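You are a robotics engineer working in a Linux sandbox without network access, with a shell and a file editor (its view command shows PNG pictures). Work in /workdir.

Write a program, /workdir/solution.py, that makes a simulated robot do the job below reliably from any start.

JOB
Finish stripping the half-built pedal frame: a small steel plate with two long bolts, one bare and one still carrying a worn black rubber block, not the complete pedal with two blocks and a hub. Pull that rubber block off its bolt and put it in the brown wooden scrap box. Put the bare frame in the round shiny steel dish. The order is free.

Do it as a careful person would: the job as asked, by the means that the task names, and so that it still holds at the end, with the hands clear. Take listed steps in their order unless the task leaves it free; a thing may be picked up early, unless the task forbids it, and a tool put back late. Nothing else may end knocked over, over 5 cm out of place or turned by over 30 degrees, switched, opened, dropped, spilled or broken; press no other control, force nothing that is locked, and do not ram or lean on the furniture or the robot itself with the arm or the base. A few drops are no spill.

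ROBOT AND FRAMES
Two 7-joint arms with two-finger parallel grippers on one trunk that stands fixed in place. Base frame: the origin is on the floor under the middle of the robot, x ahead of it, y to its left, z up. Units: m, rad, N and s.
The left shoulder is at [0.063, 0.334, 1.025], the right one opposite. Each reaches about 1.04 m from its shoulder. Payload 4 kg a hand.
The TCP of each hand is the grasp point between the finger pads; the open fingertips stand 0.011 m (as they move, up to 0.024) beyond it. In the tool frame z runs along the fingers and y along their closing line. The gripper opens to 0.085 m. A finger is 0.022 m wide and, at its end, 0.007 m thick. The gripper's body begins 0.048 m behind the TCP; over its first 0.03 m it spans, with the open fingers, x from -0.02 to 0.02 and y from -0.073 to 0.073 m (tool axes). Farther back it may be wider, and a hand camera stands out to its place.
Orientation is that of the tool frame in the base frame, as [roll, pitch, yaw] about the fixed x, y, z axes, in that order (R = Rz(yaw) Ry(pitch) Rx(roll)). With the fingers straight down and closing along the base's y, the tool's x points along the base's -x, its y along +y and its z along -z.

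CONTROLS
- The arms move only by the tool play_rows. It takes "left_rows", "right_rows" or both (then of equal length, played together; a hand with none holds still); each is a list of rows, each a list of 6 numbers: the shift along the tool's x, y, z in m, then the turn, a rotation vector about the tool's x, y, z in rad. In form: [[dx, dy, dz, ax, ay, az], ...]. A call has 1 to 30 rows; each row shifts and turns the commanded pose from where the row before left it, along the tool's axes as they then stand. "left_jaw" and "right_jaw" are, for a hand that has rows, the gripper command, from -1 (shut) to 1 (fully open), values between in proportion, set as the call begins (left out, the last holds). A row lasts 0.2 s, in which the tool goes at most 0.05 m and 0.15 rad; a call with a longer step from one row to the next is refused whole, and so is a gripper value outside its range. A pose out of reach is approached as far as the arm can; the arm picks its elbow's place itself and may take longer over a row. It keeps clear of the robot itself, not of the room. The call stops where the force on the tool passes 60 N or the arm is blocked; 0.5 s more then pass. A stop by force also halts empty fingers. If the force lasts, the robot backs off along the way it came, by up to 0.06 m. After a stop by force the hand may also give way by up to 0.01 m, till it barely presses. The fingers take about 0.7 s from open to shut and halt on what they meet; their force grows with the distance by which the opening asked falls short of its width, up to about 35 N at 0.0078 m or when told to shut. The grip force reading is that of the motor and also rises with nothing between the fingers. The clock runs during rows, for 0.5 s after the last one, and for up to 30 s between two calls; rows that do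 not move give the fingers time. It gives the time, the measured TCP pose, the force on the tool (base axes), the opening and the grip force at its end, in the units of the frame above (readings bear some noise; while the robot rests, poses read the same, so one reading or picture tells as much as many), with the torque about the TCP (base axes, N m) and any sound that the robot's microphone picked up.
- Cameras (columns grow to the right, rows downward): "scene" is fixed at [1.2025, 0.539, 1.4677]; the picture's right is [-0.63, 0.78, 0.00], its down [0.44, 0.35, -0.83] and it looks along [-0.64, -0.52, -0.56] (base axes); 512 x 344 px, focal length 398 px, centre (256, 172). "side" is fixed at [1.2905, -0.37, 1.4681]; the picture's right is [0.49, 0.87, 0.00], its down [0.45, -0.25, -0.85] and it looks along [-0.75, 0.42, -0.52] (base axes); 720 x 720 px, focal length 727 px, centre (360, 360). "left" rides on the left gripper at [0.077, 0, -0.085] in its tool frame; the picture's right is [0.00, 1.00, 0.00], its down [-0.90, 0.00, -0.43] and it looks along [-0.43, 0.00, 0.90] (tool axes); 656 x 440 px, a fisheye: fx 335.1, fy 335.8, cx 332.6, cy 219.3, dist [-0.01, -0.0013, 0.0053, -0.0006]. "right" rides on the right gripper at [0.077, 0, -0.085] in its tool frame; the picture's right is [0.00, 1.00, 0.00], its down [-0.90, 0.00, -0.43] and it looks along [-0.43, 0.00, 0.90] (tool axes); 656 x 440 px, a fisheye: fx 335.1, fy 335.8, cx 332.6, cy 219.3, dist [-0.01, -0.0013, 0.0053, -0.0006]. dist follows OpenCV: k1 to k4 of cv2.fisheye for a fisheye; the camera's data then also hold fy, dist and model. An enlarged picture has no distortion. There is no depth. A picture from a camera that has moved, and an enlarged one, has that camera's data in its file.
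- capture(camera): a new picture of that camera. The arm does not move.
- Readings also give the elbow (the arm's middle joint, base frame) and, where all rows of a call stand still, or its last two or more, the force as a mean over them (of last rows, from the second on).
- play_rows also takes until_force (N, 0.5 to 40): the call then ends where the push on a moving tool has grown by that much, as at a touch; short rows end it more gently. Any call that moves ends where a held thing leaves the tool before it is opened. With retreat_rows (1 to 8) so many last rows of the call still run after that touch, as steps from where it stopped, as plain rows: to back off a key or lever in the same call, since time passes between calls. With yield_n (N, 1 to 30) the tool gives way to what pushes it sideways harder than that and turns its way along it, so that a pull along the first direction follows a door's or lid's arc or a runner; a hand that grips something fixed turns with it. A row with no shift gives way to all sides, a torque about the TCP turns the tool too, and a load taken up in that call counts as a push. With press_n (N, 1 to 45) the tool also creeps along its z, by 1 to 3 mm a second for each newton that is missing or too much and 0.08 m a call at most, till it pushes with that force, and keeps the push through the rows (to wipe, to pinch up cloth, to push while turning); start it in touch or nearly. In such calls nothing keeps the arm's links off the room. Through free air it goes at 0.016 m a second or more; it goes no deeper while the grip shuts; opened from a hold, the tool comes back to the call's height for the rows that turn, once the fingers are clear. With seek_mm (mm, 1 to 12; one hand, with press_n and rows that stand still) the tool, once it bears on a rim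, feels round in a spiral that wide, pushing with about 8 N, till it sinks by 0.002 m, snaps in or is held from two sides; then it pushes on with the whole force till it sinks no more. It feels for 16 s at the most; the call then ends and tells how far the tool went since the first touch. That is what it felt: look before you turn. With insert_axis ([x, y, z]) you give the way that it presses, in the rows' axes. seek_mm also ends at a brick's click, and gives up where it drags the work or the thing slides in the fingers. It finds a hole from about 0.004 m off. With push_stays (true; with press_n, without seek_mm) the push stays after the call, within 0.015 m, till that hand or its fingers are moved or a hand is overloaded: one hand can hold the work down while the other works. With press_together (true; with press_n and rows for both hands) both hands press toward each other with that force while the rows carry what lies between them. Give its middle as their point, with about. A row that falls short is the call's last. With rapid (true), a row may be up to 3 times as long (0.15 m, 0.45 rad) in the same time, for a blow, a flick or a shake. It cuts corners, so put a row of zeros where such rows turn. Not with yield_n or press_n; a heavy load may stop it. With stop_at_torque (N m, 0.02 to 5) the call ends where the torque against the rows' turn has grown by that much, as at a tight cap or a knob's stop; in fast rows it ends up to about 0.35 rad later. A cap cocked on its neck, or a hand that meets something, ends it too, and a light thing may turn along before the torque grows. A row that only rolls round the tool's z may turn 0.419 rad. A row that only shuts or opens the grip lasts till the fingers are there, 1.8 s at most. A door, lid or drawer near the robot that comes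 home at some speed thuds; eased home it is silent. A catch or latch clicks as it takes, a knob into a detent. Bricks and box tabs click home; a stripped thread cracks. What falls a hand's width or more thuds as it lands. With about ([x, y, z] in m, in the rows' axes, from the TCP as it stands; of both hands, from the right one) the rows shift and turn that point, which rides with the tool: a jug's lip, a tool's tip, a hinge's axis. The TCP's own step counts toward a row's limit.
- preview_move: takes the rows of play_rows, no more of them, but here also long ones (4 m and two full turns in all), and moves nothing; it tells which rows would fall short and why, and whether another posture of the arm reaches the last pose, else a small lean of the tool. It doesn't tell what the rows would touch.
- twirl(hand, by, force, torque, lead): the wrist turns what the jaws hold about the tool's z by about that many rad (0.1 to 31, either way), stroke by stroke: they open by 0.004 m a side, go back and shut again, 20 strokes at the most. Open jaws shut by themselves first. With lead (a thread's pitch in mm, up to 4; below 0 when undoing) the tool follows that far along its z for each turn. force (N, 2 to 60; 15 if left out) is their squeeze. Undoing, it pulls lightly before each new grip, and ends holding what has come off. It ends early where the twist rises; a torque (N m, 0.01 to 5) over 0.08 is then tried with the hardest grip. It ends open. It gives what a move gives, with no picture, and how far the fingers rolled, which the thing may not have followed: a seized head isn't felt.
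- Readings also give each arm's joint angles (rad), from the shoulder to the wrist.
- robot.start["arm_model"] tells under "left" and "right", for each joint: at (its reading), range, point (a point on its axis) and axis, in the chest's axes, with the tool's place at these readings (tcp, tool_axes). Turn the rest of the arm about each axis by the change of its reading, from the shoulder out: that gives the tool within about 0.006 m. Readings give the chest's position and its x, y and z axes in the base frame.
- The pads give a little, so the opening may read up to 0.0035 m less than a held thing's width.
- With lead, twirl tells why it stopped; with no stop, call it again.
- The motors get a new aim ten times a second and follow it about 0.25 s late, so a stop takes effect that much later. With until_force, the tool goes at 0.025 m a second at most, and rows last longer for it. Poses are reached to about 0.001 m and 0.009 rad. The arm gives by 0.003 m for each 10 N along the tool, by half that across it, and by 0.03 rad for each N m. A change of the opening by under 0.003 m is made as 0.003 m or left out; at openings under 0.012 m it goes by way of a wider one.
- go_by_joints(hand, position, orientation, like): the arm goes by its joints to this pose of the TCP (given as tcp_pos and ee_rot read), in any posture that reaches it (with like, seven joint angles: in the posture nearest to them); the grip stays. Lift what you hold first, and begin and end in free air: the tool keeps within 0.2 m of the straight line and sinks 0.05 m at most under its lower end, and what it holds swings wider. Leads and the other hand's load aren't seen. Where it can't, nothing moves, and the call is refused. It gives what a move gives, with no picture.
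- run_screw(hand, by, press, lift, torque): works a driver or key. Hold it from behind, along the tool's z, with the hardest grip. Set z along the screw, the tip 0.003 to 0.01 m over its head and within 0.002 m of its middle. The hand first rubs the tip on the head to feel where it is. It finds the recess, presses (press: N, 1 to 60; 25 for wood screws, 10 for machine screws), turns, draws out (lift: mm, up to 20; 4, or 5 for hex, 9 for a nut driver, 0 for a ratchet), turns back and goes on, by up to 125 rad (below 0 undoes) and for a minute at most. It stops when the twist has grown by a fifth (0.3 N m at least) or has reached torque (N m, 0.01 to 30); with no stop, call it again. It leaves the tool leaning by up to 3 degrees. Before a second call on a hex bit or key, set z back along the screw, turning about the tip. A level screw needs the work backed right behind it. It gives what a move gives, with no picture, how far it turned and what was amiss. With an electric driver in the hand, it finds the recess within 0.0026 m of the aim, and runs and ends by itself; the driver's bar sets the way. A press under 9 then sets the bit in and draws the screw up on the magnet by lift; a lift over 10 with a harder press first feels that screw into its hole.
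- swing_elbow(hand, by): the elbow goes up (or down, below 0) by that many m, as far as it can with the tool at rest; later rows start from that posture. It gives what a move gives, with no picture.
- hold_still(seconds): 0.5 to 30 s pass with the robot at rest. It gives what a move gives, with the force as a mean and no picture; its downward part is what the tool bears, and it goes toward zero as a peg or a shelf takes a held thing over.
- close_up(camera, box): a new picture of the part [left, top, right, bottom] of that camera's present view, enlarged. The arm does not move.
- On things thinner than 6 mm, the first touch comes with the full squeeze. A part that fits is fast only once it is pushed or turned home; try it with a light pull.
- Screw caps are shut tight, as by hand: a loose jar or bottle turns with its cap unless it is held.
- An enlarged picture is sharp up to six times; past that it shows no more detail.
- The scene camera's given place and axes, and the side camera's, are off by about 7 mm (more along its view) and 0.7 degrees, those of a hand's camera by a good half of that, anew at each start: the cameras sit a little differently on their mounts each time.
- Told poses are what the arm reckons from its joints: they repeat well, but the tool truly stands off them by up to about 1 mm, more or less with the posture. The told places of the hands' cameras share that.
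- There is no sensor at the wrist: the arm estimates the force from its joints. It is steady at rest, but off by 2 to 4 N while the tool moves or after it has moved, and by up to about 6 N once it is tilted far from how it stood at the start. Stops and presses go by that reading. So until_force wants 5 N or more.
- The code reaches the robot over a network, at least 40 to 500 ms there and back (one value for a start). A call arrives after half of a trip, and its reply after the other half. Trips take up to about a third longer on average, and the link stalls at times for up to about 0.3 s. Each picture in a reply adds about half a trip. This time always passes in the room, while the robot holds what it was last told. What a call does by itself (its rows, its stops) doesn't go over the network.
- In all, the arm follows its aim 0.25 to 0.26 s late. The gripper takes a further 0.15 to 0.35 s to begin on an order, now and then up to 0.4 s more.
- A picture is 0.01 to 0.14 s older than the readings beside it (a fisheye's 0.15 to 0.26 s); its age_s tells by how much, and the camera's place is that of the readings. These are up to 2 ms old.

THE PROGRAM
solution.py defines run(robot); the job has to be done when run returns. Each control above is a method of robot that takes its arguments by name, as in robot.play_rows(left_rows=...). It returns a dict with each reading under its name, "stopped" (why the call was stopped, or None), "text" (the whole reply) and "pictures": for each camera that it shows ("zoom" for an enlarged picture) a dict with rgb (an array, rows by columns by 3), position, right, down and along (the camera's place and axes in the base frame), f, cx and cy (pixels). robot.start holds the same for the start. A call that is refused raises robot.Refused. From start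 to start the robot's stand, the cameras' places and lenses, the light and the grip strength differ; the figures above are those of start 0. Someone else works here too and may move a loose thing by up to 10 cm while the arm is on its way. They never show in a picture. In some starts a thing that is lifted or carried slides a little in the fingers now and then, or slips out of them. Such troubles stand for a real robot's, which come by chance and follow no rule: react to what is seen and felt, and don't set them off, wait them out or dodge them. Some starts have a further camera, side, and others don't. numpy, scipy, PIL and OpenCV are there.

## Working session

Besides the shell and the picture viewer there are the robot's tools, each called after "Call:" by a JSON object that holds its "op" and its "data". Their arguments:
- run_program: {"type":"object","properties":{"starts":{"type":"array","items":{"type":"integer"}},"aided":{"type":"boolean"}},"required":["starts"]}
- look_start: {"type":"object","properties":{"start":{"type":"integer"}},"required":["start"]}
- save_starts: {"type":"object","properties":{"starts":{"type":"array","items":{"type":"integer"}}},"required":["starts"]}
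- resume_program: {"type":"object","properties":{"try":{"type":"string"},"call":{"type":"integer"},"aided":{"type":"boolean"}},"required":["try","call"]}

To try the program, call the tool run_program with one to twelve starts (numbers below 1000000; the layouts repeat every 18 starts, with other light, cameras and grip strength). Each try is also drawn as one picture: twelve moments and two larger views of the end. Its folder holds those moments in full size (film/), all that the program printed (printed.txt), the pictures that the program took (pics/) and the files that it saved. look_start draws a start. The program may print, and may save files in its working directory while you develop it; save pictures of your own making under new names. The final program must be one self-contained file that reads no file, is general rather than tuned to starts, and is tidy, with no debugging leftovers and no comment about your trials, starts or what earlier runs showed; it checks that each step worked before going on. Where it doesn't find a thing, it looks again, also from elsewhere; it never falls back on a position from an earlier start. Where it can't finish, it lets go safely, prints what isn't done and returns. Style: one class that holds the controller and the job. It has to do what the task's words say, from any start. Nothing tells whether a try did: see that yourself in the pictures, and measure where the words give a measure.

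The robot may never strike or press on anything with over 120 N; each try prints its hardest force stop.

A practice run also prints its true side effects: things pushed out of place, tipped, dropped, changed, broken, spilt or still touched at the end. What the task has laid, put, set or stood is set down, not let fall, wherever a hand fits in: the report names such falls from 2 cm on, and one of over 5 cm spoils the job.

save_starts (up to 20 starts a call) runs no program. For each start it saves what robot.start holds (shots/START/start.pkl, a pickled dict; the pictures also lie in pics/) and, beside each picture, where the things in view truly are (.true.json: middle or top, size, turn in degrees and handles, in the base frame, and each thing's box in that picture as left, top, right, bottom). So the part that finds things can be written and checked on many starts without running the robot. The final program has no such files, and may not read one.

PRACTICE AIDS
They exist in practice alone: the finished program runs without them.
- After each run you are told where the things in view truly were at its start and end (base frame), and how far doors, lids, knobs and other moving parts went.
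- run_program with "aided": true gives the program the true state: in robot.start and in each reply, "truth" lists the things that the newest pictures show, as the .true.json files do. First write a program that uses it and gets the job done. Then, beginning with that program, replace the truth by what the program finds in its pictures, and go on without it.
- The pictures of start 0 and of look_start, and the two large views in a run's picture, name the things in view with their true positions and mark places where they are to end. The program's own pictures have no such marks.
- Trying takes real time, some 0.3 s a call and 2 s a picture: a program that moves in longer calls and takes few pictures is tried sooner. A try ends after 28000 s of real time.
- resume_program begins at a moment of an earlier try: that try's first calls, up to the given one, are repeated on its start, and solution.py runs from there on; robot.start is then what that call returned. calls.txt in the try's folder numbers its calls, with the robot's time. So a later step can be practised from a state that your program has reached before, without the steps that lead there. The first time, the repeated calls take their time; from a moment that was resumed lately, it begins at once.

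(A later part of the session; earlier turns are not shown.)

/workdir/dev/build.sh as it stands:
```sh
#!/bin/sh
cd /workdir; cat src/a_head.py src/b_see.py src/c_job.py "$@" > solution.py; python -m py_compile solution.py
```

```bash
cd /workdir && cat src/c_job.py
```

```text
    # ------------------------------------------------------------------ picking up

    def grasp_pose(self, thing, twist, pitch):
        """The tool's pose that takes a thing at its anchor; where that is low, one just over the table."""
        axes, anchor = aim(thing.yaw + twist, pitch), self.shapes[thing.name].anchor
        room = (anchor[2] - PAD_HALF * abs(np.cos(pitch))) / np.sin(pitch)
        position = thing.place + turn(thing.yaw * UP) @ anchor
        position -= (fingertip(PLATE_WIDTH) - min(room, 0.012)) * axes[:, 2]
        return position + (0.006 * UP if anchor[2] < LOW_GRASP else 0), axes

    def plan_pick(self, key):
        """A hand, twist and pitch with which a thing can be both taken and set down at its target.

        A way that has failed twice makes room for the next one, if there is one.
        """
        thing, ways = self.things[key], []
        _, twists, pitches, rest, change = GRASPS[thing.name]
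        hands = ("left", "right") if key == "frame" else ("right", "left")
        for hand, twist, pitch in product(hands, rad(twists), rad(pitches)):
            position, axes = self.grasp_pose(thing, twist, pitch)
            middle = (thing.place + self.shapes[thing.name].middle - position) @ axes
            grip = SimpleNamespace(key=key, middle=middle, rest=rest, pitch=pitch + rad(change))
            if all(self.fits(hand, position + by, axes, spare=[key]) for by in (0, -0.05 * axes[:, 2], 0.11 * UP)) \
                    and self.posture(hand, position, axes) and self.plan_place(hand, grip, TARGETS[key]):
                ways.append((hand, twist, pitch))
                if len(ways) > self.failures[thing.name] // 2:
                    break
        if not ways:
            raise Setback(f"no hand can get at the {thing.name}")
        return ways[-1]

    def approach(self, hand, key, twist, pitch):
        """Bring the open fingers round a thing, with a last look on the way."""
        known = self.things[key]
        position, axes = self.grasp_pose(known, twist, pitch)
        self.take_pose(OTHER[hand], PARK_POSE)
        self.turn_hand(hand, position, axes)
        self.set_opening(hand, GRASP_OPENING)
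        self.travel(hand, position - 0.065 * axes[:, 2] + 0.015 * UP, axes, LIFT_HEIGHT)
        view = self.look(hand)
        seen = self.refine(known.name, known.place, known.yaw, [view], 0.004, share=0.45)
        if seen.score < 0.75 * GOOD_FIT[known.name] or np.linalg.norm(seen.place - known.place) > 0.006:
            raise Setback(f"the {known.name} is not where it was")
        self.things[key] = self.refine(known.name, known.place, known.yaw, known.views + [view], 0.003)
        position, axes = self.grasp_pose(self.things[key], twist, pitch)
        self.go(hand, position - 0.04 * axes[:, 2], axes)
        self.go(hand, position, axes, step=0.005, until_force=12)

    def pick(self, key):
        """Take the pedal, the block or the frame up from the table."""
        hand, twist, pitch = self.plan_pick(key)
        with self.counting_failures(self.things[key].name):
            self.approach(hand, key, twist, pitch)
        thing = self.things[key]
        shape, (part, _, _, rest, change) = self.shapes[thing.name], GRASPS[thing.name]
        if shape.anchor[2] < LOW_GRASP:
            self.touch_down(hand, 0.016)
            growth = fingertip(np.mean(GRIP_WIDTHS[part])) - fingertip(GRASP_OPENING)
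            self.shift(hand, (growth * np.sin(pitch) - 0.001) * UP)
        self.grip(hand, thing.place + shape.middle, turn(thing.yaw * UP), key=key, part=part, rest=rest,
                  pitch=pitch + rad(change), ready=(hand, thing.name) == ("right", "upright pedal"))
        del self.things[key]
        self.rise(hand, LIFT_HEIGHT)

    def fetch(self, key):
        """Find a thing and pick it up. One that has fallen may instead have come apart or found its place."""
        known = self.things.get(key)
        if self.locate(key):
            self.pick(key)
        elif key == "pedal" and self.locate("frame") or key == "frame" and self.frame_is_in_dish() \
                or key == "block" and known and self.in_box(known.place):
            del self.to_do[key]
        else:
            raise Setback(f"the {key} was not found")

    # ------------------------------------------------------------------ pulling the block off

    def plate_pose(self):
        """The left hand's pose that takes the held pedal by its plate, between the block and the bare bolt."""
        middle, axes = self.held_pose("right")
        top, ahead = axes[:, 0] * np.sign(axes[2, 0]), axes[:, 1] * -np.sign(axes[1, 1])
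        position = middle + axes @ ([-0.0045, 0, PLATE_HEIGHT] - FRAME_MIDDLE) - 0.013 * ahead
        return position, np.column_stack([top, np.cross(ahead, top), ahead])

    def take_plate(self):
        """Hold the pedal out with its bolts level and towards the robot, and take its plate from the left."""
        grip = self.held["right"]
        grip.ready = False
        meeting = (np.r_[np.clip(self.bench[:2] - [0.025, 0], *MEETING_AREA), self.table + TRAVEL_HEIGHT],
                   aim(rad(97) - grip.pitch, 0) @ turn([0, 0, -np.pi / 2]))
        self.travel("right", *meeting)
        middle, attitude = self.held_pose("right")
        self.set_opening("left", 0.03)
        position, axes = self.plate_pose()
        self.travel("left", position - 0.07 * axes[:, 2], axes)
        self.look_at_hold()
        has_slid = steps_between(self.held_pose("right"), (middle, attitude), 0.012, 0.1) > 1
        if has_slid:
            tool = attitude @ grip.axes.T
            self.go("right", middle - tool @ grip.middle, tool, step=0.01)
            self.look_at_hold()
        position, axes = self.plate_pose()
        self.go("left", position - 0.04 * axes[:, 2], axes)
        self.go("left", position, axes, step=0.005, until_force=12)
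        self.grip("left", *self.held_pose("right"), key="pedal", part="plate faces", rest="lying frame",
                  pitch=np.pi / 2, ready=False)
        if has_slid:
            self.renew_grip(*meeting)

    def renew_grip(self, position, axes):
        """While the left hand has the plate, let the right hand take the block afresh, in this pose."""
        old = self.held.pop("right")
        self.set_opening("right", RELEASE_OPENING)
        self.go("right", position, axes, step=0.005, until_force=12)
        self.grip("right", *self.held_pose("left"), key="pedal", part="block", rest=old.rest, pitch=old.pitch,
                  ready=False)

    def spread(self, by, count):
        """Move the hands' aims apart along the bolts, each by half, whatever load they bear."""
        self.act("play_rows", **{
            f"{hand}_rows": [[*(-SIDE[hand] * by / 2 / count * grip.axes[:, 2]).tolist(), 0, 0, 0]] * count
            for hand, grip in self.held.items()})

    def gap(self):
        """How far the block has come along its bolt."""
        (block_end, axes), (plate_end, _) = self.held_pose("right"), self.held_pose("left")
        return (block_end - plate_end) @ axes[:, 2]

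    def pull_apart(self):
        """Pull harder step by step till the block leaves its seat, then draw it clear of the bolt's tip."""
        pulled = self.gap()
        while self.gap() < 0.015:
            if pulled > 0.055:
                self.spread(self.gap() - pulled, 4)
                raise Setback("the block does not come off")
            self.spread(0.006, 2)
            pulled += 0.006
        self.spread(BOLT_TOP + 0.02 - pulled, 10)
        if self.gap() < BOLT_TOP + 0.005:
            raise Setback("the block is not clear of its bolt")
        block, frame = self.held["right"], self.held["left"]
        block.middle = block.middle + block.axes @ (BLOCK_MIDDLE - FRAME_MIDDLE)
        block.key, block.rest, block.pitch, frame.key = "block", "lying block", block.pitch + rad(80), "frame"
        del self.to_do["pedal"]
        self.back_off("left")
        self.shift("right", [0.1, -0.01, 0], step=0.02)  # in from the table's edge

    # ------------------------------------------------------------------ setting down

    def plan_place(self, hand, grip, target):
        """The tool's pose that rests a held thing on the bench, in the dish or in the box, or None.

        In the box it goes towards one end, off the top of the heap; less far each time that the way was blocked.
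        """
        floor, height, _, best = LANDINGS[target]
        place, yaw = (self.bench, 0) if target == "bench" else (self.things[target].place, self.things[target].yaw)
        spare = {*TARGETS, target} - {"box"}
        backs = (*BOX_SPOTS[self.failures["box"]:], 0) if target == "box" else (0,)
        ways = product(rad(range(0, 51, 10)), yaw + rad(range(0, 360, 15)), backs)
        ways = sorted(ways, key=lambda way: way[0] + abs(wrap(way[1] + SIDE[hand] * rad(best))) / 5)
        for tilt, azimuth, back in ways:
            axes, spot = aim(azimuth, grip.pitch - tilt), place - back * heading(azimuth + SIDE[hand] * rad(10))
            position = spot + (floor + self.shapes[grip.rest].middle[2]) * UP - axes @ grip.middle
            above = np.r_[position[:2], self.table + height]
            poses = (above, axes), (above, aim(azimuth, min(grip.pitch, VIEW_PITCH))), (position + 0.003 * UP, axes)
            if (not back or self.in_box(spot - (BLOCK_LENGTH / 2 + 0.006) * heading(azimuth))) \
                    and all(self.fits(hand, *pose, RELEASE_OPENING, spare, margin=0.007) for pose in poses):
                return position, axes
        return None

    def set_down(self, hand, target):
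        """Carry what a hand holds over the target, lower it till it rests, and let go."""
        grip, (_, height, feel, _) = self.held[hand], LANDINGS[target]
        for _ in range(4):
            pose = self.plan_place(hand, grip, target)
            if not pose:
                raise Setback(f"the {hand} hand cannot reach the {target}")
            position, axes = pose
            above = np.r_[position[:2], self.table + height]
            self.travel(hand, above, aim(azimuth_of(axes), min(grip.pitch, VIEW_PITCH)), max(height, LIFT_HEIGHT))
            if target == "bench" or self.container_stands(hand, target):
                break
        else:
            raise Setback(f"the {target} does not stay in its place")
        position, axes = self.plan_place(hand, grip, target) or pose
        self.travel(hand, np.r_[position[:2], above[2]], axes, height)
        with self.counting_failures(target):
            self.go(hand, position + feel * UP, axes, step=0.005, until_force=12)
        self.touch_down(hand, feel + 0.035)
        self.release(hand)
        self.rise(hand, height)

    def put_block_in_box(self, hand):
        """Lay the block in the box, and make sure that the box was round it when it was let go."""
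        self.set_down(hand, "box")
        self.travel(hand, self.position(hand), aim(azimuth_of(self.axes(hand)), VIEW_PITCH), LANDINGS["box"][1])
        self.container_stands(hand, "box")
        if not self.in_box(self.things["block"].place):
            raise Setback("the block was set down outside the box")
        del self.to_do["block"]

    def put_frame_in_dish(self, hand):
        self.set_down(hand, "dish")
        if not self.frame_is_in_dish():
            raise Setback("the frame is not to be seen in the dish")
        del self.to_do["frame"]

    # ------------------------------------------------------------------ the job

    def get_bearings(self):
        """Find the table, calibrate the cameras, and find the box, the dish and the pedal."""
        self.table = min(self.robot.start[f"{hand}_tcp_pos"][2] for hand in SIDE) - SURVEY_POSES[0][2]
        self.first_views = self.first_views or [
            self.make_view(hand, self.robot.start["pictures"][hand]) for hand in SIDE]
        for hand in SIDE:
            self.turn_hand(hand, *self.listed_pose(hand, FIRST_POSE))
        for hand in SIDE:
            self.take_pose(hand, SURVEY_POSES[0])
        self.first_views += [self.look(hand) for hand in SIDE]
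        self.find_table(self.first_views)
        views = self.survey()
        for _ in range(2):
            self.calibrate(self.first_views + views)
        self.find_container("box", views)
        self.find_container("dish", views)
        self.things["pedal"] = self.search_workspace("upright pedal", views)[0]
        self.first_views = views
        pedal = self.locate("pedal")
        if not pedal:
            raise Setback("the pedal was not found")
        self.bench = pedal.place
        self.pick("pedal")

    def next_step(self):
        """Do what comes next, going by what the hands hold and what is still to do."""
        hand, grip = next(iter(self.held.items()), (None, None))
        if self.bench is None:
            self.get_bearings()
        elif not grip:
            self.fetch(next(iter(self.to_do)))
        elif grip.key == "block":
            self.put_block_in_box(hand)
        elif grip.key == "frame":
            self.put_frame_in_dish(hand)
        elif len(self.held) == 2:
            self.pull_apart()
        elif grip.ready:
            self.take_plate()
        else:
            self.set_down(hand, "bench")

    def clear_empty_hands(self):
        """Take the hands that hold nothing away from the things."""
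        for hand in SIDE:
            if hand not in self.held:
                if self.position(hand)[2] < self.table + PARK_POSE[2] - 0.06:
                    self.back_off(hand)
                self.take_pose(hand, PARK_POSE)

    def wind_up(self):
        """Set down whatever is still held, and take both hands out of the way."""
        if len(self.held) == 2 and "pedal" in self.to_do:
            self.release("left")
        for hand in list(self.held):
            self.clear_empty_hands()
            self.set_down(hand, "bench")
        self.clear_empty_hands()

    def run(self):
        setbacks, step = 0, self.next_step
        while self.to_do and setbacks < MAX_SETBACKS:
            try:
                step()
                step = self.next_step
            except (Setback, self.robot.Refused) as setback:
                print(f"Setback: {setback}")
                setbacks, step = setbacks + 1, self.clear_empty_hands
        try:
            self.wind_up()
        except (Setback, self.robot.Refused) as setback:
            print(f"Setback while clearing the hands: {setback}")
        print("Not done: " + "; ".join(self.to_do.values()) + "." if self.to_do
              else "Done: the block is in the scrap box and the frame is in the dish.")


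def run(robot):
    PedalJob(robot).run()
```

```bash
cd /workdir && cat dev/wrap.py && dev/build.sh dev/wrap.py && tail -5 solution.py && grep -n "INJ" solution.py | head
```

```text
# ---- dev wrapper
import json as _json, builtins as _b, traceback as _tb
np.set_printoptions(precision=4,suppress=True,linewidth=200)
_LOG=open('log.txt','w')
def log(*a): _LOG.write(' '.join(map(str,a))+'\n'); _LOG.flush()
def print(*a): log('PRINT',*a); _b.print(*[str(x)[:110] for x in a])
class Dev(PedalJob):
    def __init__(s,robot):
        super().__init__(robot); s.truth={}; s.n=0; s.note(robot.start); s.low=9
    def note(s,r):
        for t in r.get('truth') or []:
            if t['name']!='rubber block' or t['centre'][0]<0.98: s.truth[t['name']]=t
        if r.get('pictures'):
            open('truth.jsonl','a').write(_json.dumps({'t':s.readings['time_s'],'cams':list(r['pictures']),'truth':r.get('truth'),'r':{k:v for k,v in s.readings.items() if k[:4] in('left','righ') and 'allow' not in k}})+'\n')
    def call(s,control,**a):
        try: r=super().call(control,**a)
        except s.robot.Refused as e: log(s.n,'REFUSED',control,str(e)[:300]); raise
        s.n+=1; s.note(r)
        if r.get('stopped') and 'as much as was asked' not in r['stopped']: log(s.n,'STOP',r['stopped'])
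        if control!='capture':
            for h in SIDE:
                if a.get('hand')==h or h+'_rows' in a:
                    open('moves.txt','a').write(f"{s.n} {r['time_s']:.0f} {control[:5]} {h[0]} {s.position(h)} q{np.round(r[h+'_joint angles'],2).tolist()} e{r[h+'_elbow']} F{r[h+'_contact_force']} w{s.opening(h)}\n")
        if control=='go_by_joints': log(s.n,'JOINTS',a['hand'],r[a['hand']+'_joint angles'])
        return r
    def tr(s):
        return ' '.join(f"{n[:5]}{s.truth[n]['centre']} {s.truth[n]['yaw']:.0f}/{s.truth[n]['tilt']}" for n in ('pedal frame','rubber block') if n in s.truth)
def _fmt(v):
    if isinstance(v,SimpleNamespace): return f"<{v.name} {v.place} {np.degrees(v.yaw):.0f} s={getattr(v,'score',0):.2f}>"
    return str(v)[:90].replace('np.float64','').replace('np.float32','')
def _trace(name,show=None):
    f=getattr(Dev,name)
    def g(s,*a,**k):
        try: out=f(s,*a,**k)
        except Setback as e: log(s.n,name,'RAISED',e); raise
        log(s.n,f"{s.readings['time_s']:.0f}s",name,*[x for x in a if isinstance(x,str)],'->',_fmt(out),show(s,*a) if show else '')
        return out
    setattr(Dev,name,g)
_trace('find_container',lambda s,n,*a:f"{s.table:.4f} "+_fmt(s.things[n]))
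_trace('inspect',lambda s,*a:s.tr()); _trace('find_anywhere'); _trace('plan_pick')
_trace('approach',lambda s,h,k,*a:_fmt(s.things[k])+s.tr())
_trace('grip',lambda s,h,*a:f"w={s.opening(h)} F={s.readings[h+'_grip_force']}")
_trace('touch_down',lambda s,h,*a:f"{s.position(h)} F={s.readings[h+'_contact_force']} az={np.degrees(azimuth_of(s.axes(h))):.0f} z={s.axes(h)[:,2]}")
_trace('container_stands',lambda s,h,n:_fmt(s.things[n])+s.tr())
_trace('frame_is_in_dish',lambda s:s.tr()); _trace('pull_apart')
_trace("look_at_hold",lambda s:f"{s.held_pose('right')[0]-0.038*s.held_pose('right')[1][:,2]} "+s.tr())
_trace('spread',lambda s,*a:f"gap={s.gap():.4f} L={s.readings['left_contact_force']} {s.opening('left')} R={s.readings['right_contact_force']} {s.opening('right')}")
def run(robot):
    try: Dev(robot).run()
    except Exception: log(_tb.format_exc()); raise
_trace("look_at_hold",lambda s:f"{s.held_pose('right')[0]-0.038*s.held_pose('right')[1][:,2]} "+s.tr())
_trace('spread',lambda s,*a:f"gap={s.gap():.4f} L={s.readings['left_contact_force']} {s.opening('left')} R={s.readings['right_contact_force']} {s.opening('right')}")
def run(robot):
    try: Dev(robot).run()
    except Exception: log(_tb.format_exc()); raise
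```

Call:
{"op": "run_program", "data": {"starts": [13,22,31,58,76,85], "aided": true}}

```text
start 13: the program ran to its end; ended at 243 s after 125 calls; force stops 0; side effects: none; picture: runs/031_start13/film.png
truly, at the start (base frame, m): rubber block middle [0.665, 0.073, 0.845], turned -90.0 degrees; wooden box top [0.68, -0.3, 0.81], turned -90.0 degrees; pedal frame middle [0.665, 0.05, 0.803], turned -90.0 degrees; parts dish top [0.67, 0.3, 0.814], turned -90.0 degrees; steel parts dish middle [0.67, 0.3, 0.821], turned -90.0 degrees
truly, at the end (base frame, m): block bolt middle [0.647, 0.293, 0.821], turned 0.0 degrees; rubber block middle [0.667, -0.366, 0.839], turned 1.0 degrees; wooden box top [0.68, -0.3, 0.81], turned -90.0 degrees; pedal frame middle [0.671, 0.337, 0.826], turned 0.0 degrees; parts dish top [0.67, 0.3, 0.814], turned -90.0 degrees; old link plate middle [0.619, -0.378, 0.821], turned -101.0 degrees; old clamp middle [0.623, -0.343, 0.817], turned -78.0 degrees; old clamp middle [0.668, -0.388, 0.817], turned -94.0 degrees; old race middle [0.625, -0.298, 0.816], turned -86.0 degrees; old link plate middle [0.621, -0.267, 0.827], turned -70.0 degrees; old link plate middle [0.671, -0.305, 0.834], turned -67.0 degrees; wooden box middle [0.68, -0.3, 0.85], turned -90.0 degrees; old race middle [0.672, -0.342, 0.816], turned -102.0 degrees; old clamp middle [0.678, -0.267, 0.842], turned -86.0 degrees; steel parts dish middle [0.67, 0.3, 0.821], turned -90.0 degrees; old clamp middle [0.616, -0.226, 0.822], turned -100.0 degrees
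Done: the block is in the scrap box and the frame is in the dish.

start 22: the program ran to its end; ended at 392 s after 232 calls; force stops 0; side effects: none; picture: runs/031_start22/film.png
truly, at the start (base frame, m): rubber block middle [0.665, 0.073, 0.845], turned -90.0 degrees; wooden box top [0.68, -0.3, 0.81], turned -90.0 degrees; pedal frame middle [0.665, 0.05, 0.803], turned -90.0 degrees; parts dish top [0.67, 0.3, 0.814], turned -90.0 degrees; steel parts dish middle [0.67, 0.3, 0.821], turned -90.0 degrees
truly, at the end (base frame, m): block bolt middle [0.647, 0.292, 0.821], turned 0.0 degrees; rubber block middle [0.804, 0.034, 0.811], turned -149.0 degrees; wooden box top [0.68, -0.3, 0.81], turned -90.0 degrees; pedal frame middle [0.67, 0.336, 0.826], turned 0.0 degrees; parts dish top [0.67, 0.3, 0.814], turned -90.0 degrees; old link plate middle [0.619, -0.378, 0.821], turned -101.0 degrees; old clamp middle [0.623, -0.344, 0.817], turned -78.0 degrees; old race middle [0.625, -0.298, 0.816], turned -86.0 degrees; old link plate middle [0.621, -0.267, 0.827], turned -70.0 degrees; old link plate middle [0.672, -0.305, 0.835], turned -68.0 degrees; old clamp middle [0.669, -0.387, 0.817], turned -94.0 degrees; wooden box middle [0.68, -0.3, 0.85], turned -90.0 degrees; old race middle [0.672, -0.342, 0.816], turned -102.0 degrees; old clamp middle [0.678, -0.267, 0.842], turned -86.0 degrees; steel parts dish middle [0.67, 0.3, 0.821], turned -90.0 degrees; old clamp middle [0.616, -0.226, 0.822], turned -100.0 degrees
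truly, parts that move: water pump pliers handle turns from -30 (shut) to 1 (open) degrees: 0 at the start, 0 to 0 on the way, 0 at the end
Setback: the right hand lost the block
Setback: no hand can get at the lying block
Setback: no hand can get at the lying block
Setback: no hand can get at the lying block
Setback: no hand can get at the lying block
Setback: no hand can get at the lying block
Setback: no hand can get at the lying block
Setback: no hand can get at the lying block
Setback: no hand can get at the lying block
Setback: no hand can get at the lying block
Not done: the rubber block is not in the scrap box.

start 31: the program ran to its end; ended at 231 s after 125 calls; force stops 0; side effects: none; picture: runs/031_start31/film.png
truly, at the start (base frame, m): rubber block middle [0.665, 0.073, 0.845], turned -90.0 degrees; wooden box top [0.68, -0.3, 0.81], turned -90.0 degrees; pedal frame middle [0.665, 0.05, 0.803], turned -90.0 degrees; parts dish top [0.67, 0.3, 0.814], turned -90.0 degrees
truly, at the end (base frame, m): block bolt middle [0.65, 0.292, 0.821], turned 0.0 degrees; rubber block middle [0.667, -0.365, 0.839], turned 1.0 degrees; wooden box top [0.68, -0.3, 0.81], turned -90.0 degrees; pedal frame middle [0.673, 0.336, 0.826], turned 0.0 degrees; parts dish top [0.67, 0.3, 0.814], turned -90.0 degrees; old link plate middle [0.619, -0.378, 0.821], turned -101.0 degrees; old clamp middle [0.623, -0.344, 0.817], turned -78.0 degrees; old race middle [0.625, -0.298, 0.816], turned -86.0 degrees; old link plate middle [0.621, -0.267, 0.827], turned -70.0 degrees; old link plate middle [0.671, -0.305, 0.834], turned -67.0 degrees; old clamp middle [0.669, -0.388, 0.817], turned -94.0 degrees; wooden box middle [0.68, -0.3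, 0.85], turned -90.0 degrees; old race middle [0.672, -0.342, 0.816], turned -102.0 degrees; old clamp middle [0.678, -0.267, 0.842], turned -86.0 degrees; steel parts dish middle [0.67, 0.3, 0.821], turned -90.0 degrees; old clamp middle [0.616, -0.226, 0.822], turned -100.0 degrees
Done: the block is in the scrap box and the frame is in the dish.

start 58: the program ran to its end; ended at 297 s after 154 calls; force stops 0; side effects: none; picture: runs/031_start58/film.png
truly, at the start (base frame, m): rubber block middle [0.665, 0.073, 0.845], turned -90.0 degrees; wooden box top [0.68, -0.3, 0.81], turned -90.0 degrees; pedal frame middle [0.665, 0.05, 0.803], turned -90.0 degrees; parts dish top [0.67, 0.3, 0.814], turned -90.0 degrees; old clamp middle [0.616, -0.226, 0.822], turned -100.0 degrees; old link plate middle [0.621, -0.267, 0.827], turned -70.0 degrees; old clamp middle [0.678, -0.267, 0.842], turned -86.0 degrees; worn rubber block middle [0.663, -0.259, 0.822], turned 26.0 degrees; old race middle [0.68, -0.222, 0.816], turned -94.0 degrees; old race middle [0.625, -0.298, 0.816], turned -86.0 degrees; old link plate middle [0.672, -0.305, 0.835], turned -68.0 degrees; wooden box middle [0.68, -0.3, 0.85], turned -90.0 degrees; old clamp middle [0.623, -0.344, 0.817], turned -78.0 degrees; old link plate middle [0.73, -0.225, 0.811], turned -86.0 degrees; old link plate middle [0.619, -0.378, 0.821], turned -101.0 degrees; old race middle [0.727, -0.266, 0.818], turned -78.0 degrees
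truly, at the end (base frame, m): block bolt middle [0.646, 0.298, 0.821], turned -1.0 degrees; rubber block middle [0.669, -0.37, 0.836], turned -154.0 degrees; wooden box top [0.68, -0.3, 0.81], turned -90.0 degrees; pedal frame middle [0.669, 0.341, 0.826], turned -1.0 degrees; parts dish top [0.67, 0.3, 0.814], turned -90.0 degrees; old link plate middle [0.619, -0.378, 0.821], turned -101.0 degrees; old clamp middle [0.623, -0.344, 0.817], turned -78.0 degrees; old race middle [0.625, -0.298, 0.816], turned -86.0 degrees; old link plate middle [0.621, -0.267, 0.827], turned -70.0 degrees; old clamp middle [0.669, -0.387, 0.817], turned -94.0 degrees; old link plate middle [0.672, -0.305, 0.835], turned -66.0 degrees; wooden box middle [0.68, -0.3, 0.85], turned -90.0 degrees; old race middle [0.673, -0.341, 0.816], turned -101.0 degrees; old clamp middle [0.678, -0.267, 0.842], turned -86.0 degrees; steel parts dish middle [0.67, 0.3, 0.821], turned -90.0 degrees; old clamp middle [0.616, -0.226, 0.822], turned -100.0 degrees
Setback: the right hand lost the block
Done: the block is in the scrap box and the frame is in the dish.

start 76: the program ran to its end; ended at 236 s after 126 calls; force stops 0; side effects: none; picture: runs/031_start76/film.png
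truly, at the start (base frame, m): rubber block middle [0.665, 0.073, 0.845], turned -90.0 degrees; wooden box top [0.68, -0.3, 0.81], turned -90.0 degrees; pedal frame middle [0.665, 0.05, 0.803], turned -90.0 degrees; parts dish top [0.67, 0.3, 0.814], turned -90.0 degrees; old clamp middle [0.616, -0.226, 0.822], turned -100.0 degrees; old link plate middle [0.621, -0.267, 0.827], turned -70.0 degrees; old clamp middle [0.678, -0.267, 0.842], turned -86.0 degrees; worn rubber block middle [0.663, -0.259, 0.822], turned 26.0 degrees; old race middle [0.625, -0.298, 0.816], turned -86.0 degrees; old race middle [0.68, -0.222, 0.816], turned -94.0 degrees; old link plate middle [0.672, -0.305, 0.835], turned -68.0 degrees; wooden box middle [0.68, -0.3, 0.85], turned -90.0 degrees; old clamp middle [0.623, -0.344, 0.817], turned -78.0 degrees; old link plate middle [0.619, -0.378, 0.821], turned -101.0 degrees; old link plate middle [0.73, -0.225, 0.811], turned -86.0 degrees; old race middle [0.672, -0.342, 0.816], turned -102.0 degrees
truly, at the end (base frame, m): block bolt middle [0.646, 0.293, 0.821], turned 0.0 degrees; rubber block middle [0.668, -0.365, 0.839], turned 0.0 degrees; wooden box top [0.68, -0.3, 0.81], turned -90.0 degrees; pedal frame middle [0.669, 0.337, 0.826], turned 0.0 degrees; parts dish top [0.67, 0.3, 0.814], turned -90.0 degrees; old link plate middle [0.619, -0.378, 0.821], turned -101.0 degrees; old clamp middle [0.623, -0.344, 0.817], turned -78.0 degrees; old race middle [0.625, -0.298, 0.816], turned -86.0 degrees; old link plate middle [0.621, -0.267, 0.827], turned -70.0 degrees; old clamp middle [0.669, -0.387, 0.817], turned -94.0 degrees; old link plate middle [0.671, -0.305, 0.834], turned -67.0 degrees; wooden box middle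 [0.68, -0.3, 0.85], turned -90.0 degrees; old race middle [0.672, -0.342, 0.816], turned -102.0 degrees; old clamp middle [0.678, -0.267, 0.842], turned -86.0 degrees; steel parts dish middle [0.67, 0.3, 0.821], turned -90.0 degrees; old clamp middle [0.616, -0.226, 0.822], turned -100.0 degrees
Done: the block is in the scrap box and the frame is in the dish.

start 85: the program ran to its end; ended at 263 s after 127 calls; force stops 0; side effects: none; picture: runs/031_start85/film.png
truly, at the start (base frame, m): block bolt middle [0.665, 0.073, 0.847], turned -90.0 degrees; rubber block middle [0.665, 0.073, 0.845], turned -90.0 degrees; wooden box top [0.68, -0.3, 0.81], turned -90.0 degrees; pedal frame middle [0.665, 0.05, 0.803], turned -90.0 degrees; parts dish top [0.67, 0.3, 0.814], turned -90.0 degrees
truly, at the end (base frame, m): block bolt middle [0.65, 0.291, 0.821], turned 0.0 degrees; rubber block middle [0.669, -0.367, 0.839], turned 1.0 degrees; wooden box top [0.68, -0.3, 0.81], turned -90.0 degrees; pedal frame middle [0.673, 0.335, 0.826], turned 0.0 degrees; parts dish top [0.67, 0.3, 0.814], turned -90.0 degrees; old link plate middle [0.619, -0.378, 0.821], turned -101.0 degrees; old clamp middle [0.623, -0.344, 0.817], turned -78.0 degrees; old race middle [0.625, -0.298, 0.816], turned -86.0 degrees; old link plate middle [0.621, -0.267, 0.827], turned -70.0 degrees; old link plate middle [0.671, -0.305, 0.834], turned -67.0 degrees; old clamp middle [0.669, -0.387, 0.817], turned -94.0 degrees; wooden box middle [0.68, -0.3, 0.85], turned -90.0 degrees; old race middle [0.672, -0.342, 0.816], turned -102.0 degrees; old clamp middle [0.678, -0.267, 0.842], turned -86.0 degrees; steel parts dish middle [0.67, 0.3, 0.821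], turned -90.0 degrees; old clamp middle [0.616, -0.226, 0.822], turned -100.0 degrees
Done: the block is in the scrap box and the frame is in the dish.
```

```bash
cd /workdir && cut -c1-260 runs/031_start22/log.txt | head -70; echo ======; cut -c1-260 runs/031_start58/log.txt | head -70
```

```text
1 JOINTS left [0.183, 0.108, -0.051, 1.667, 0.199, 0.782, -0.333]
2 JOINTS right [0.312, 0.103, 0.094, 1.672, 0.171, 0.777, -0.302]
28 51s find_container box -> None 0.7999 <box [ 0.6788 -0.3003  0.7999] 90 s=0.86>
28 51s find_container dish -> None 0.7999 <dish [0.6691 0.2991 0.7999] 0 s=1.04>
40 99s inspect right pedal -> <upright pedal [0.664  0.0494 0.7999] 90 s=0.91> pedal[0.665, 0.05, 0.803] -90/0 rubbe[0.665, 0.073, 0.845] -90/0
40 99s plan_pick pedal -> ('right', (-1.5707963267948966), (0.3490658503988659)) 
42 JOINTS right [0.974, 0.649, 0.086, 1.581, -1.499, -0.803, 0.991]
48 115s approach right pedal -> None <upright pedal [0.6641 0.0495 0.7999] 90 s=0.93>pedal[0.665, 0.05, 0.803] -90/0 rubbe[0.665, 0.073, 0.845] -90/0
49 117s grip right -> None w=0.0221 F=39.7
61 134s look_at_hold -> None [0.6946 0.0644 1.0131] pedal[0.693, 0.066, 1.014] -121/90 rubbe[0.652, 0.062, 0.991] -120/90
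64 139s grip left -> None w=0.0021 F=34.1
65 140s spread -> None gap=-0.0017 L=[-10.2, -1.7, 0.6] 0.0021 R=[8.8, 1.3, 0.0] 0.0221
66 142s spread -> None gap=0.0115 L=[-1.2, -0.7, 1.6] 0.0021 R=[2.1, -0.2, 2.0] 0.0221
67 143s spread -> None gap=0.0173 L=[-1.1, -1.8, 0.4] 0.0021 R=[2.1, -0.5, 0.3] 0.0221
68 146s spread -> None gap=0.1151 L=[-1.9, 0.0, 1.7] 0.0021 R=[2.1, -1.4, 1.4] 0.0221
70 149s pull_apart -> None 
71 STOP stopped in row 5 (right hand): the held thing left the tool; the commanded pose is now the measured one
PRINT Setback: the right hand lost the block
82 165s container_stands left dish -> True <dish [0.6694 0.2983 0.7999] 0 s=0.84>pedal[0.676, 0.337, 0.907] 0/90 rubbe[0.804, 0.034, 0.811] -149/90
91 182s touch_down left -> None [0.6745 0.3364 0.8386] F=[-0.1, -0.7, 0.8] az=0 z=[ 0.     -0.0036 -1.    ]
104 198s frame_is_in_dish -> True pedal[0.67, 0.336, 0.826] 0/96 rubbe[0.804, 0.034, 0.811] -149/90
116 213s inspect right block -> <lying block [0.8031 0.033  0.7999] 103 s=0.94> pedal[0.67, 0.336, 0.826] 0/96 rubbe[0.804, 0.034, 0.811] -149/90
116 plan_pick RAISED no hand can get at the lying block
PRINT Setback: no hand can get at the lying block
130 233s inspect right block -> <lying block [0.8042 0.0337 0.7999] 103 s=0.95> pedal[0.67, 0.336, 0.826] 0/96 rubbe[0.804, 0.034, 0.811] -149/90
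130 plan_pick RAISED no hand can get at the lying block
PRINT Setback: no hand can get at the lying block
144 254s inspect right block -> <lying block [0.8047 0.0335 0.7999] 103 s=0.97> pedal[0.67, 0.336, 0.826] 0/96 rubbe[0.804, 0.034, 0.811] -149/90
144 plan_pick RAISED no hand can get at the lying block
PRINT Setback: no hand can get at the lying block
158 276s inspect right block -> <lying block [0.8039 0.0338 0.7999] 103 s=0.94> pedal[0.67, 0.336, 0.826] 0/96 rubbe[0.804, 0.034, 0.811] -149/90
158 plan_pick RAISED no hand can get at the lying block
PRINT Setback: no hand can get at the lying block
172 300s inspect right block -> <lying block [0.8035 0.0342 0.7999] 103 s=0.86> pedal[0.67, 0.336, 0.826] 0/96 rubbe[0.804, 0.034, 0.811] -149/90
172 plan_pick RAISED no hand can get at the lying block
PRINT Setback: no hand can get at the lying block
186 322s inspect right block -> <lying block [0.804  0.0335 0.7999] 103 s=0.98> pedal[0.67, 0.336, 0.826] 0/96 rubbe[0.804, 0.034, 0.811] -149/90
186 plan_pick RAISED no hand can get at the lying block
PRINT Setback: no hand can get at the lying block
200 343s inspect right block -> <lying block [0.8038 0.0352 0.7999] 104 s=0.86> pedal[0.67, 0.336, 0.826] 0/96 rubbe[0.804, 0.034, 0.811] -149/90
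200 plan_pick RAISED no hand can get at the lying block
PRINT Setback: no hand can get at the lying block
214 364s inspect right block -> <lying block [0.8044 0.0335 0.7999] 103 s=0.91> pedal[0.67, 0.336, 0.826] 0/96 rubbe[0.804, 0.034, 0.811] -149/90
214 plan_pick RAISED no hand can get at the lying block
PRINT Setback: no hand can get at the lying block
228 384s inspect right block -> <lying block [0.804  0.0336 0.7999] 103 s=0.98> pedal[0.67, 0.336, 0.826] 0/96 rubbe[0.804, 0.034, 0.811] -149/90
228 plan_pick RAISED no hand can get at the lying block
PRINT Setback: no hand can get at the lying block
PRINT Not done: the rubber block is not in the scrap box.
======
1 JOINTS left [0.264, 0.15, 0.042, 1.834, 0.227, 0.571, -0.372]
2 JOINTS right [0.3, 0.148, 0.087, 1.838, 0.215, 0.565, -0.365]
28 54s find_container box -> None 0.7989 <box [ 0.6808 -0.3001  0.7989] 90 s=0.95>
28 54s find_container dish -> None 0.7989 <dish [0.6717 0.2991 0.7989] 0 s=0.96>
39 105s inspect right pedal -> <upright pedal [0.6652 0.0474 0.7989] 89 s=0.82> pedal[0.665, 0.05, 0.803] -90/0 rubbe[0.665, 0.073, 0.845] -90/0
39 105s plan_pick pedal -> ('right', (-1.5707963267948966), (0.3490658503988659)) 
41 JOINTS right [0.976, 0.661, 0.086, 1.567, -1.513, -0.822, 0.998]
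47 123s approach right pedal -> None <upright pedal [0.6655 0.0477 0.7989] 89 s=0.86>pedal[0.665, 0.05, 0.803] -90/0 rubbe[0.665, 0.073, 0.845] -90/0
48 125s grip right -> None w=0.022 F=35.6
60 144s look_at_hold -> None [0.6952 0.0644 1.0114] pedal[0.694, 0.063, 1.011] -12/90 rubbe[0.652, 0.058, 0.988] -11/90
63 150s grip left -> None w=0.002 F=29.2
64 151s spread -> None gap=-0.0007 L=[-5.3, -2.4, -0.8] 0.002 R=[7.8, 5.1, -1.3] 0.022
65 152s spread -> None gap=-0.0007 L=[-11.6, -3.6, -0.5] 0.002 R=[14.5, 5.4, -1.7] 0.022
66 154s spread -> None gap=0.0185 L=[3.0, -2.2, -2.1] 0.002 R=[0.0, 3.5, 0.0] 0.022
67 157s spread -> None gap=0.1144 L=[1.4, -1.4, -1.6] 0.002 R=[-0.2, 2.2, 0.2] 0.022
69 161s pull_apart -> None 
70 STOP stopped in row 5 (right hand): the held thing left the tool; the commanded pose is now the measured one
PRINT Setback: the right hand lost the block
81 178s container_stands left dish -> True <dish [0.6706 0.2998 0.7989] 0 s=0.85>pedal[0.678, 0.336, 0.905] 0/90 rubbe[0.605, -0.011, 0.811] -14/90
90 196s touch_down left -> None [0.6755 0.3372 0.8396] F=[2.0, 1.7, 0.7] az=0 z=[ 0.001  -0.0016 -1.    ]
103 212s frame_is_in_dish -> True pedal[0.669, 0.341, 0.826] -1/96 rubbe[0.605, -0.011, 0.811] -14/90
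116 230s inspect right block -> <lying block [ 0.6055 -0.0116  0.7989] 165 s=0.85> pedal[0.669, 0.341, 0.826] -1/96 rubbe[0.605, -0.011, 0.811] -14/90
116 230s plan_pick block -> ('right', (0.0), (1.4835298641951802)) 
118 JOINTS right [0.503, 1.031, 0.115, 0.126, 2.964, -2.044, -0.789]
124 246s approach right block -> None <lying block [ 0.6054 -0.0105  0.7989] 166 s=0.79>pedal[0.669, 0.341, 0.826] -1/96 rubbe[0.605, -0.011, 0.811] -14/90
128 253s touch_down right -> None [ 0.607  -0.011   0.8239] F=[-2.9, 0.3, -1.4] az=166 z=[-0.0852  0.0176 -0.9962]
130 256s grip right -> None w=0.0228 F=36.0
136 263s container_stands right box -> True <box [ 0.6812 -0.3017  0.7989] 90 s=1.14>pedal[0.669, 0.341, 0.826] -1/96 rubbe[0.669, -0.361, 0.951] -91/120
145 284s touch_down right -> None [ 0.6695 -0.3705  0.8555] F=[-2.3, 0.3, -2.4] az=90 z=[-0.0007  0.0839 -0.9965]
150 290s container_stands right box -> True <box [ 0.6812 -0.3002  0.7989] 90 s=1.14>pedal[0.669, 0.341, 0.826] -1/96 rubbe[0.669, -0.37, 0.836] -154/92
PRINT Done: the block is in the scrap box and the frame is in the dish.
```

View /workdir/runs/031_start22/film.png

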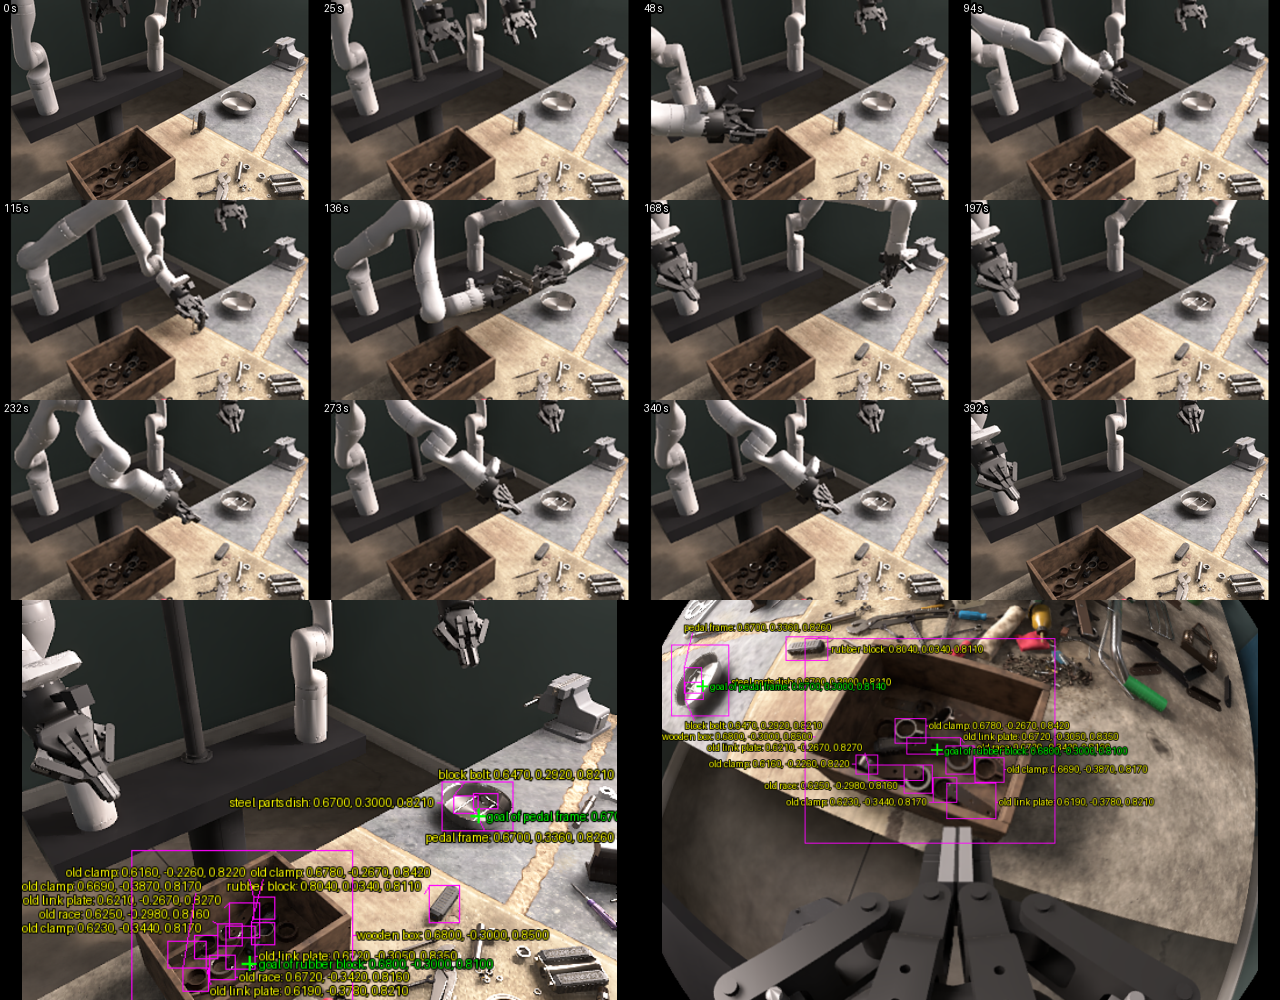

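```bash
cd /workdir && cat dev/off.py; cat dev/t24.py; ls dev; cat dev/mkinj.sh; cat dev/inj.py 2>/dev/null | head -80
```

```text
import json,glob,sys,time,numpy as np,cv2
from types import SimpleNamespace as NS
np.set_printoptions(precision=4,suppress=True,linewidth=200)
def load_mod(files):
    import types
    m=types.ModuleType('sol'); exec(compile(''.join(open(f).read() for f in files),'sol','exec'),m.__dict__); return m
def pic(f):
    d=json.load(open(f[:-4]+'.json')); d['rgb']=cv2.imread(f)[...,::-1].copy(); return d
def shots(run):
    """list of (hand, picture, readings, truth)"""
    fs=sorted(f for f in glob.glob(run+'/pics/*.png') if f.endswith(('left.png','right.png')))
    L=[json.loads(l) for l in open(run+'/truth.jsonl')]
    out=[]; 
    recs=[L[0],L[0]]+[l for l in L[1:] if l['cams'][0] in('left','right')]
    for f,l in zip(fs,recs):
        out.append(NS(hand='left' if f.endswith('left.png') else 'right',pic=pic(f),r=l['r'],truth={t['name']:t for t in (l['truth'] or []) if t['name']!='rubber block' or t['centre'][0]<0.98},f=f))
    return out
def view(job,s):
    job.readings.update(s.r); v=job.make_view(s.hand,s.pic); v.rgb=s.pic['rgb']; v.shot=s; return v
def draw(m,job,v,things,zoom=None,k=3):
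    im=cv2.resize(v.rgb[...,::-1],None,fx=k,fy=k,interpolation=cv2.INTER_CUBIC)
    c=cv2.resize(v.clear,None,fx=k,fy=k); im[c<0.5]=(im[c<0.5]*0.6+np.array([40,0,0])).astype(np.uint8)
    for t in things:
        P,w=m.outline(job.shapes[t.name],t.yaw,t.place,v,0.5)
        for u in (m.project(v,P)+0.5)*k-0.5: cv2.circle(im,tuple(int(round(a)) for a in u),1,(0,0,255),-1)
    if zoom:
        u=(m.project(v,things[0].place+[0,0,0.04])*k).astype(int); im=np.pad(im,((zoom,zoom),(zoom,zoom),(0,0)))
        u=np.clip(u,0,[656*k,440*k]); im=im[u[1]:u[1]+2*zoom,u[0]:u[0]+2*zoom]
    return im
def tile(ims,cols,out):
    ims=ims+[ims[0]*0]*(-len(ims)%cols); cv2.imwrite(out,np.vstack([np.hstack(ims[i:i+cols]) for i in range(0,len(ims),cols)]))
def calibrated(m,run):
    import pickle,os
    S=shots(run); job=m.PedalJob(NS(start={})); job.table=0.8
    V=[view(job,x) for x in S[:10]]
    job.calibrate(V); job.calibrate(V); job.first_views=V[4:10]
    return job,S
def idx(S,*nums): return [i for n in nums for i,x in enumerate(S) if int(x.f.split('/')[-1][:3])==n]
import sys,pickle; sys.path.insert(0,'dev')
from off import *
m=load_mod(['src/a_head.py','src/b_see.py','src/c_job.py'])
job=m.PedalJob(NS(start=pickle.load(open('shots/5/start.pkl','rb')))); job.table=0.8
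rad=np.radians
def P(*a):
    q=job.posture(*a); return None if q is None else np.round(q,1).tolist()
t0=time.time(); print(P('right',np.array([0.6552,0.0712,0.8594]),m.aim(0,rad(20))),time.time()-t0)
for yaw in (-166,176,-135,135,-90):
    t=NS(name='pedal on its right',place=np.array([0.6136,0.0253,0.8]),yaw=rad(yaw))
    for hand in ('right','left'):
        p,A=job.grasp_pose(t,0,rad(120))
        print(yaw,hand,job.fits(hand,p,A),P(hand,p,A),P(hand,np.array([0.58,0.25*m.SIDE[hand],1.1]),A))
base.py
build.sh
cap.py
e1.py
e10.py
e11.py
e12.py
e2.py
e3.py
e4.py
e5.py
e6.py
e7.py
e8.py
e9.py
grid.py
inj.py
kin.py
mkinj.sh
mont.py
off.py
probe.py
starts.json
t1.py
t2.py
t20.py
t21.py
t22.py
t23.py
t24.py
t25.py
t3.py
t4.py
t5.py
t6.py
t7.py
t8.py
t9.py
wrap.py
#!/bin/sh
cd /workdir; echo "_STARTS=$(cat dev/starts.json)" > /tmp/tab.py; echo "_MODES=$1" >> /tmp/tab.py
dev/build.sh dev/wrap.py /tmp/tab.py dev/inj.py

class Inj(Dev):
    def __init__(s,robot):
        super().__init__(robot)
        key=list(robot.start['right_tcp_pos'])+list(robot.start['left_tcp_pos'])
        s.start=min(_STARTS,key=lambda e:np.abs(np.array(e[0])-key).sum())[1]
        s.mode=_MODES.get(s.start,''); s.done=False; log('MODE',s.mode,s.start)
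    def drop(s,h):
        s.done=True; log('INJECT drop',h,s.position(h)); s.set_opening(h,0.085); s.call('hold_still',seconds=2); s.set_opening(h,0); s.act('hold_still',seconds=0.5)
    def act(s,control,**a):
        if not s.done:
            R,L=s.held.get('right'),s.held.get('left')
            if s.mode=='A' and R and R.key=='block' and s.position('right')[1]<-0.04: s.drop('right')
            if s.mode=='C' and L and L.key=='frame' and 'right_rows' in a: s.drop('left')
            if s.mode=='I' and L and L.key=='frame' and 'left_rows' in a and s.position('left')[1]>0.19 and not R: s.drop('left')
            if s.mode=='J' and L and R and L.key=='pedal': s.drop('left')
            if s.mode=='K' and L and R and L.key=='pedal': s.drop('right')
        return super().act(control,**a)
    def container_stands(s,h,n):
        if not s.done and s.mode+n in('Bbox','Ddish'): s.drop(h)
        return super().container_stands(h,n)
    def look_at_hold(s):
        if not s.done and s.mode=='E': s.drop('right')
        super().look_at_hold()
        if not s.done and s.mode=='F':
            s.done=True; g=s.held['right']; g.middle=g.middle+g.axes@[0,0,-0.008]+np.array([0,0.035,0])@s.axes('right'); s.look_at_hold=lambda:0; log('INJECT miss')
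    def rise(s,h,height):
        if not s.done and s.mode=='S' and s.held: s.done=True; g=s.held[h]; del s.held[h]; s.set_opening(h,0.04); s.shift(h,np.array([0,0,0.028])); s.move(h,s.position(h),s.axes(h)@turn([0,-0.25,0])); s.set_opening(h,0); s.held[h]=g; log('INJECT slide')
        super().rise(h,height)
    def pick(s,key):
        if not s.done and s.mode=='G':
            s.done=True; s.things[key].place=s.things[key].place+[-0.03,-0.07,0]; s.bench=s.things[key].place; log('INJECT shift')
        if not s.done and s.mode=='H':
            s.done=True; s.things['box'].place=s.things['box'].place+[-0.04,0.08,0]; s.things['dish'].place=s.things['dish'].place+[-0.03,-0.09,0]; log('INJECT shift')
        super().pick(key)
    def put_block_in_box(s,h):
        if s.mode=='L': raise Setback('injected')
        super().put_block_in_box(h)
def run(robot):
    try: Inj(robot).run()
    except Exception: log(_tb.format_exc()); raise
```

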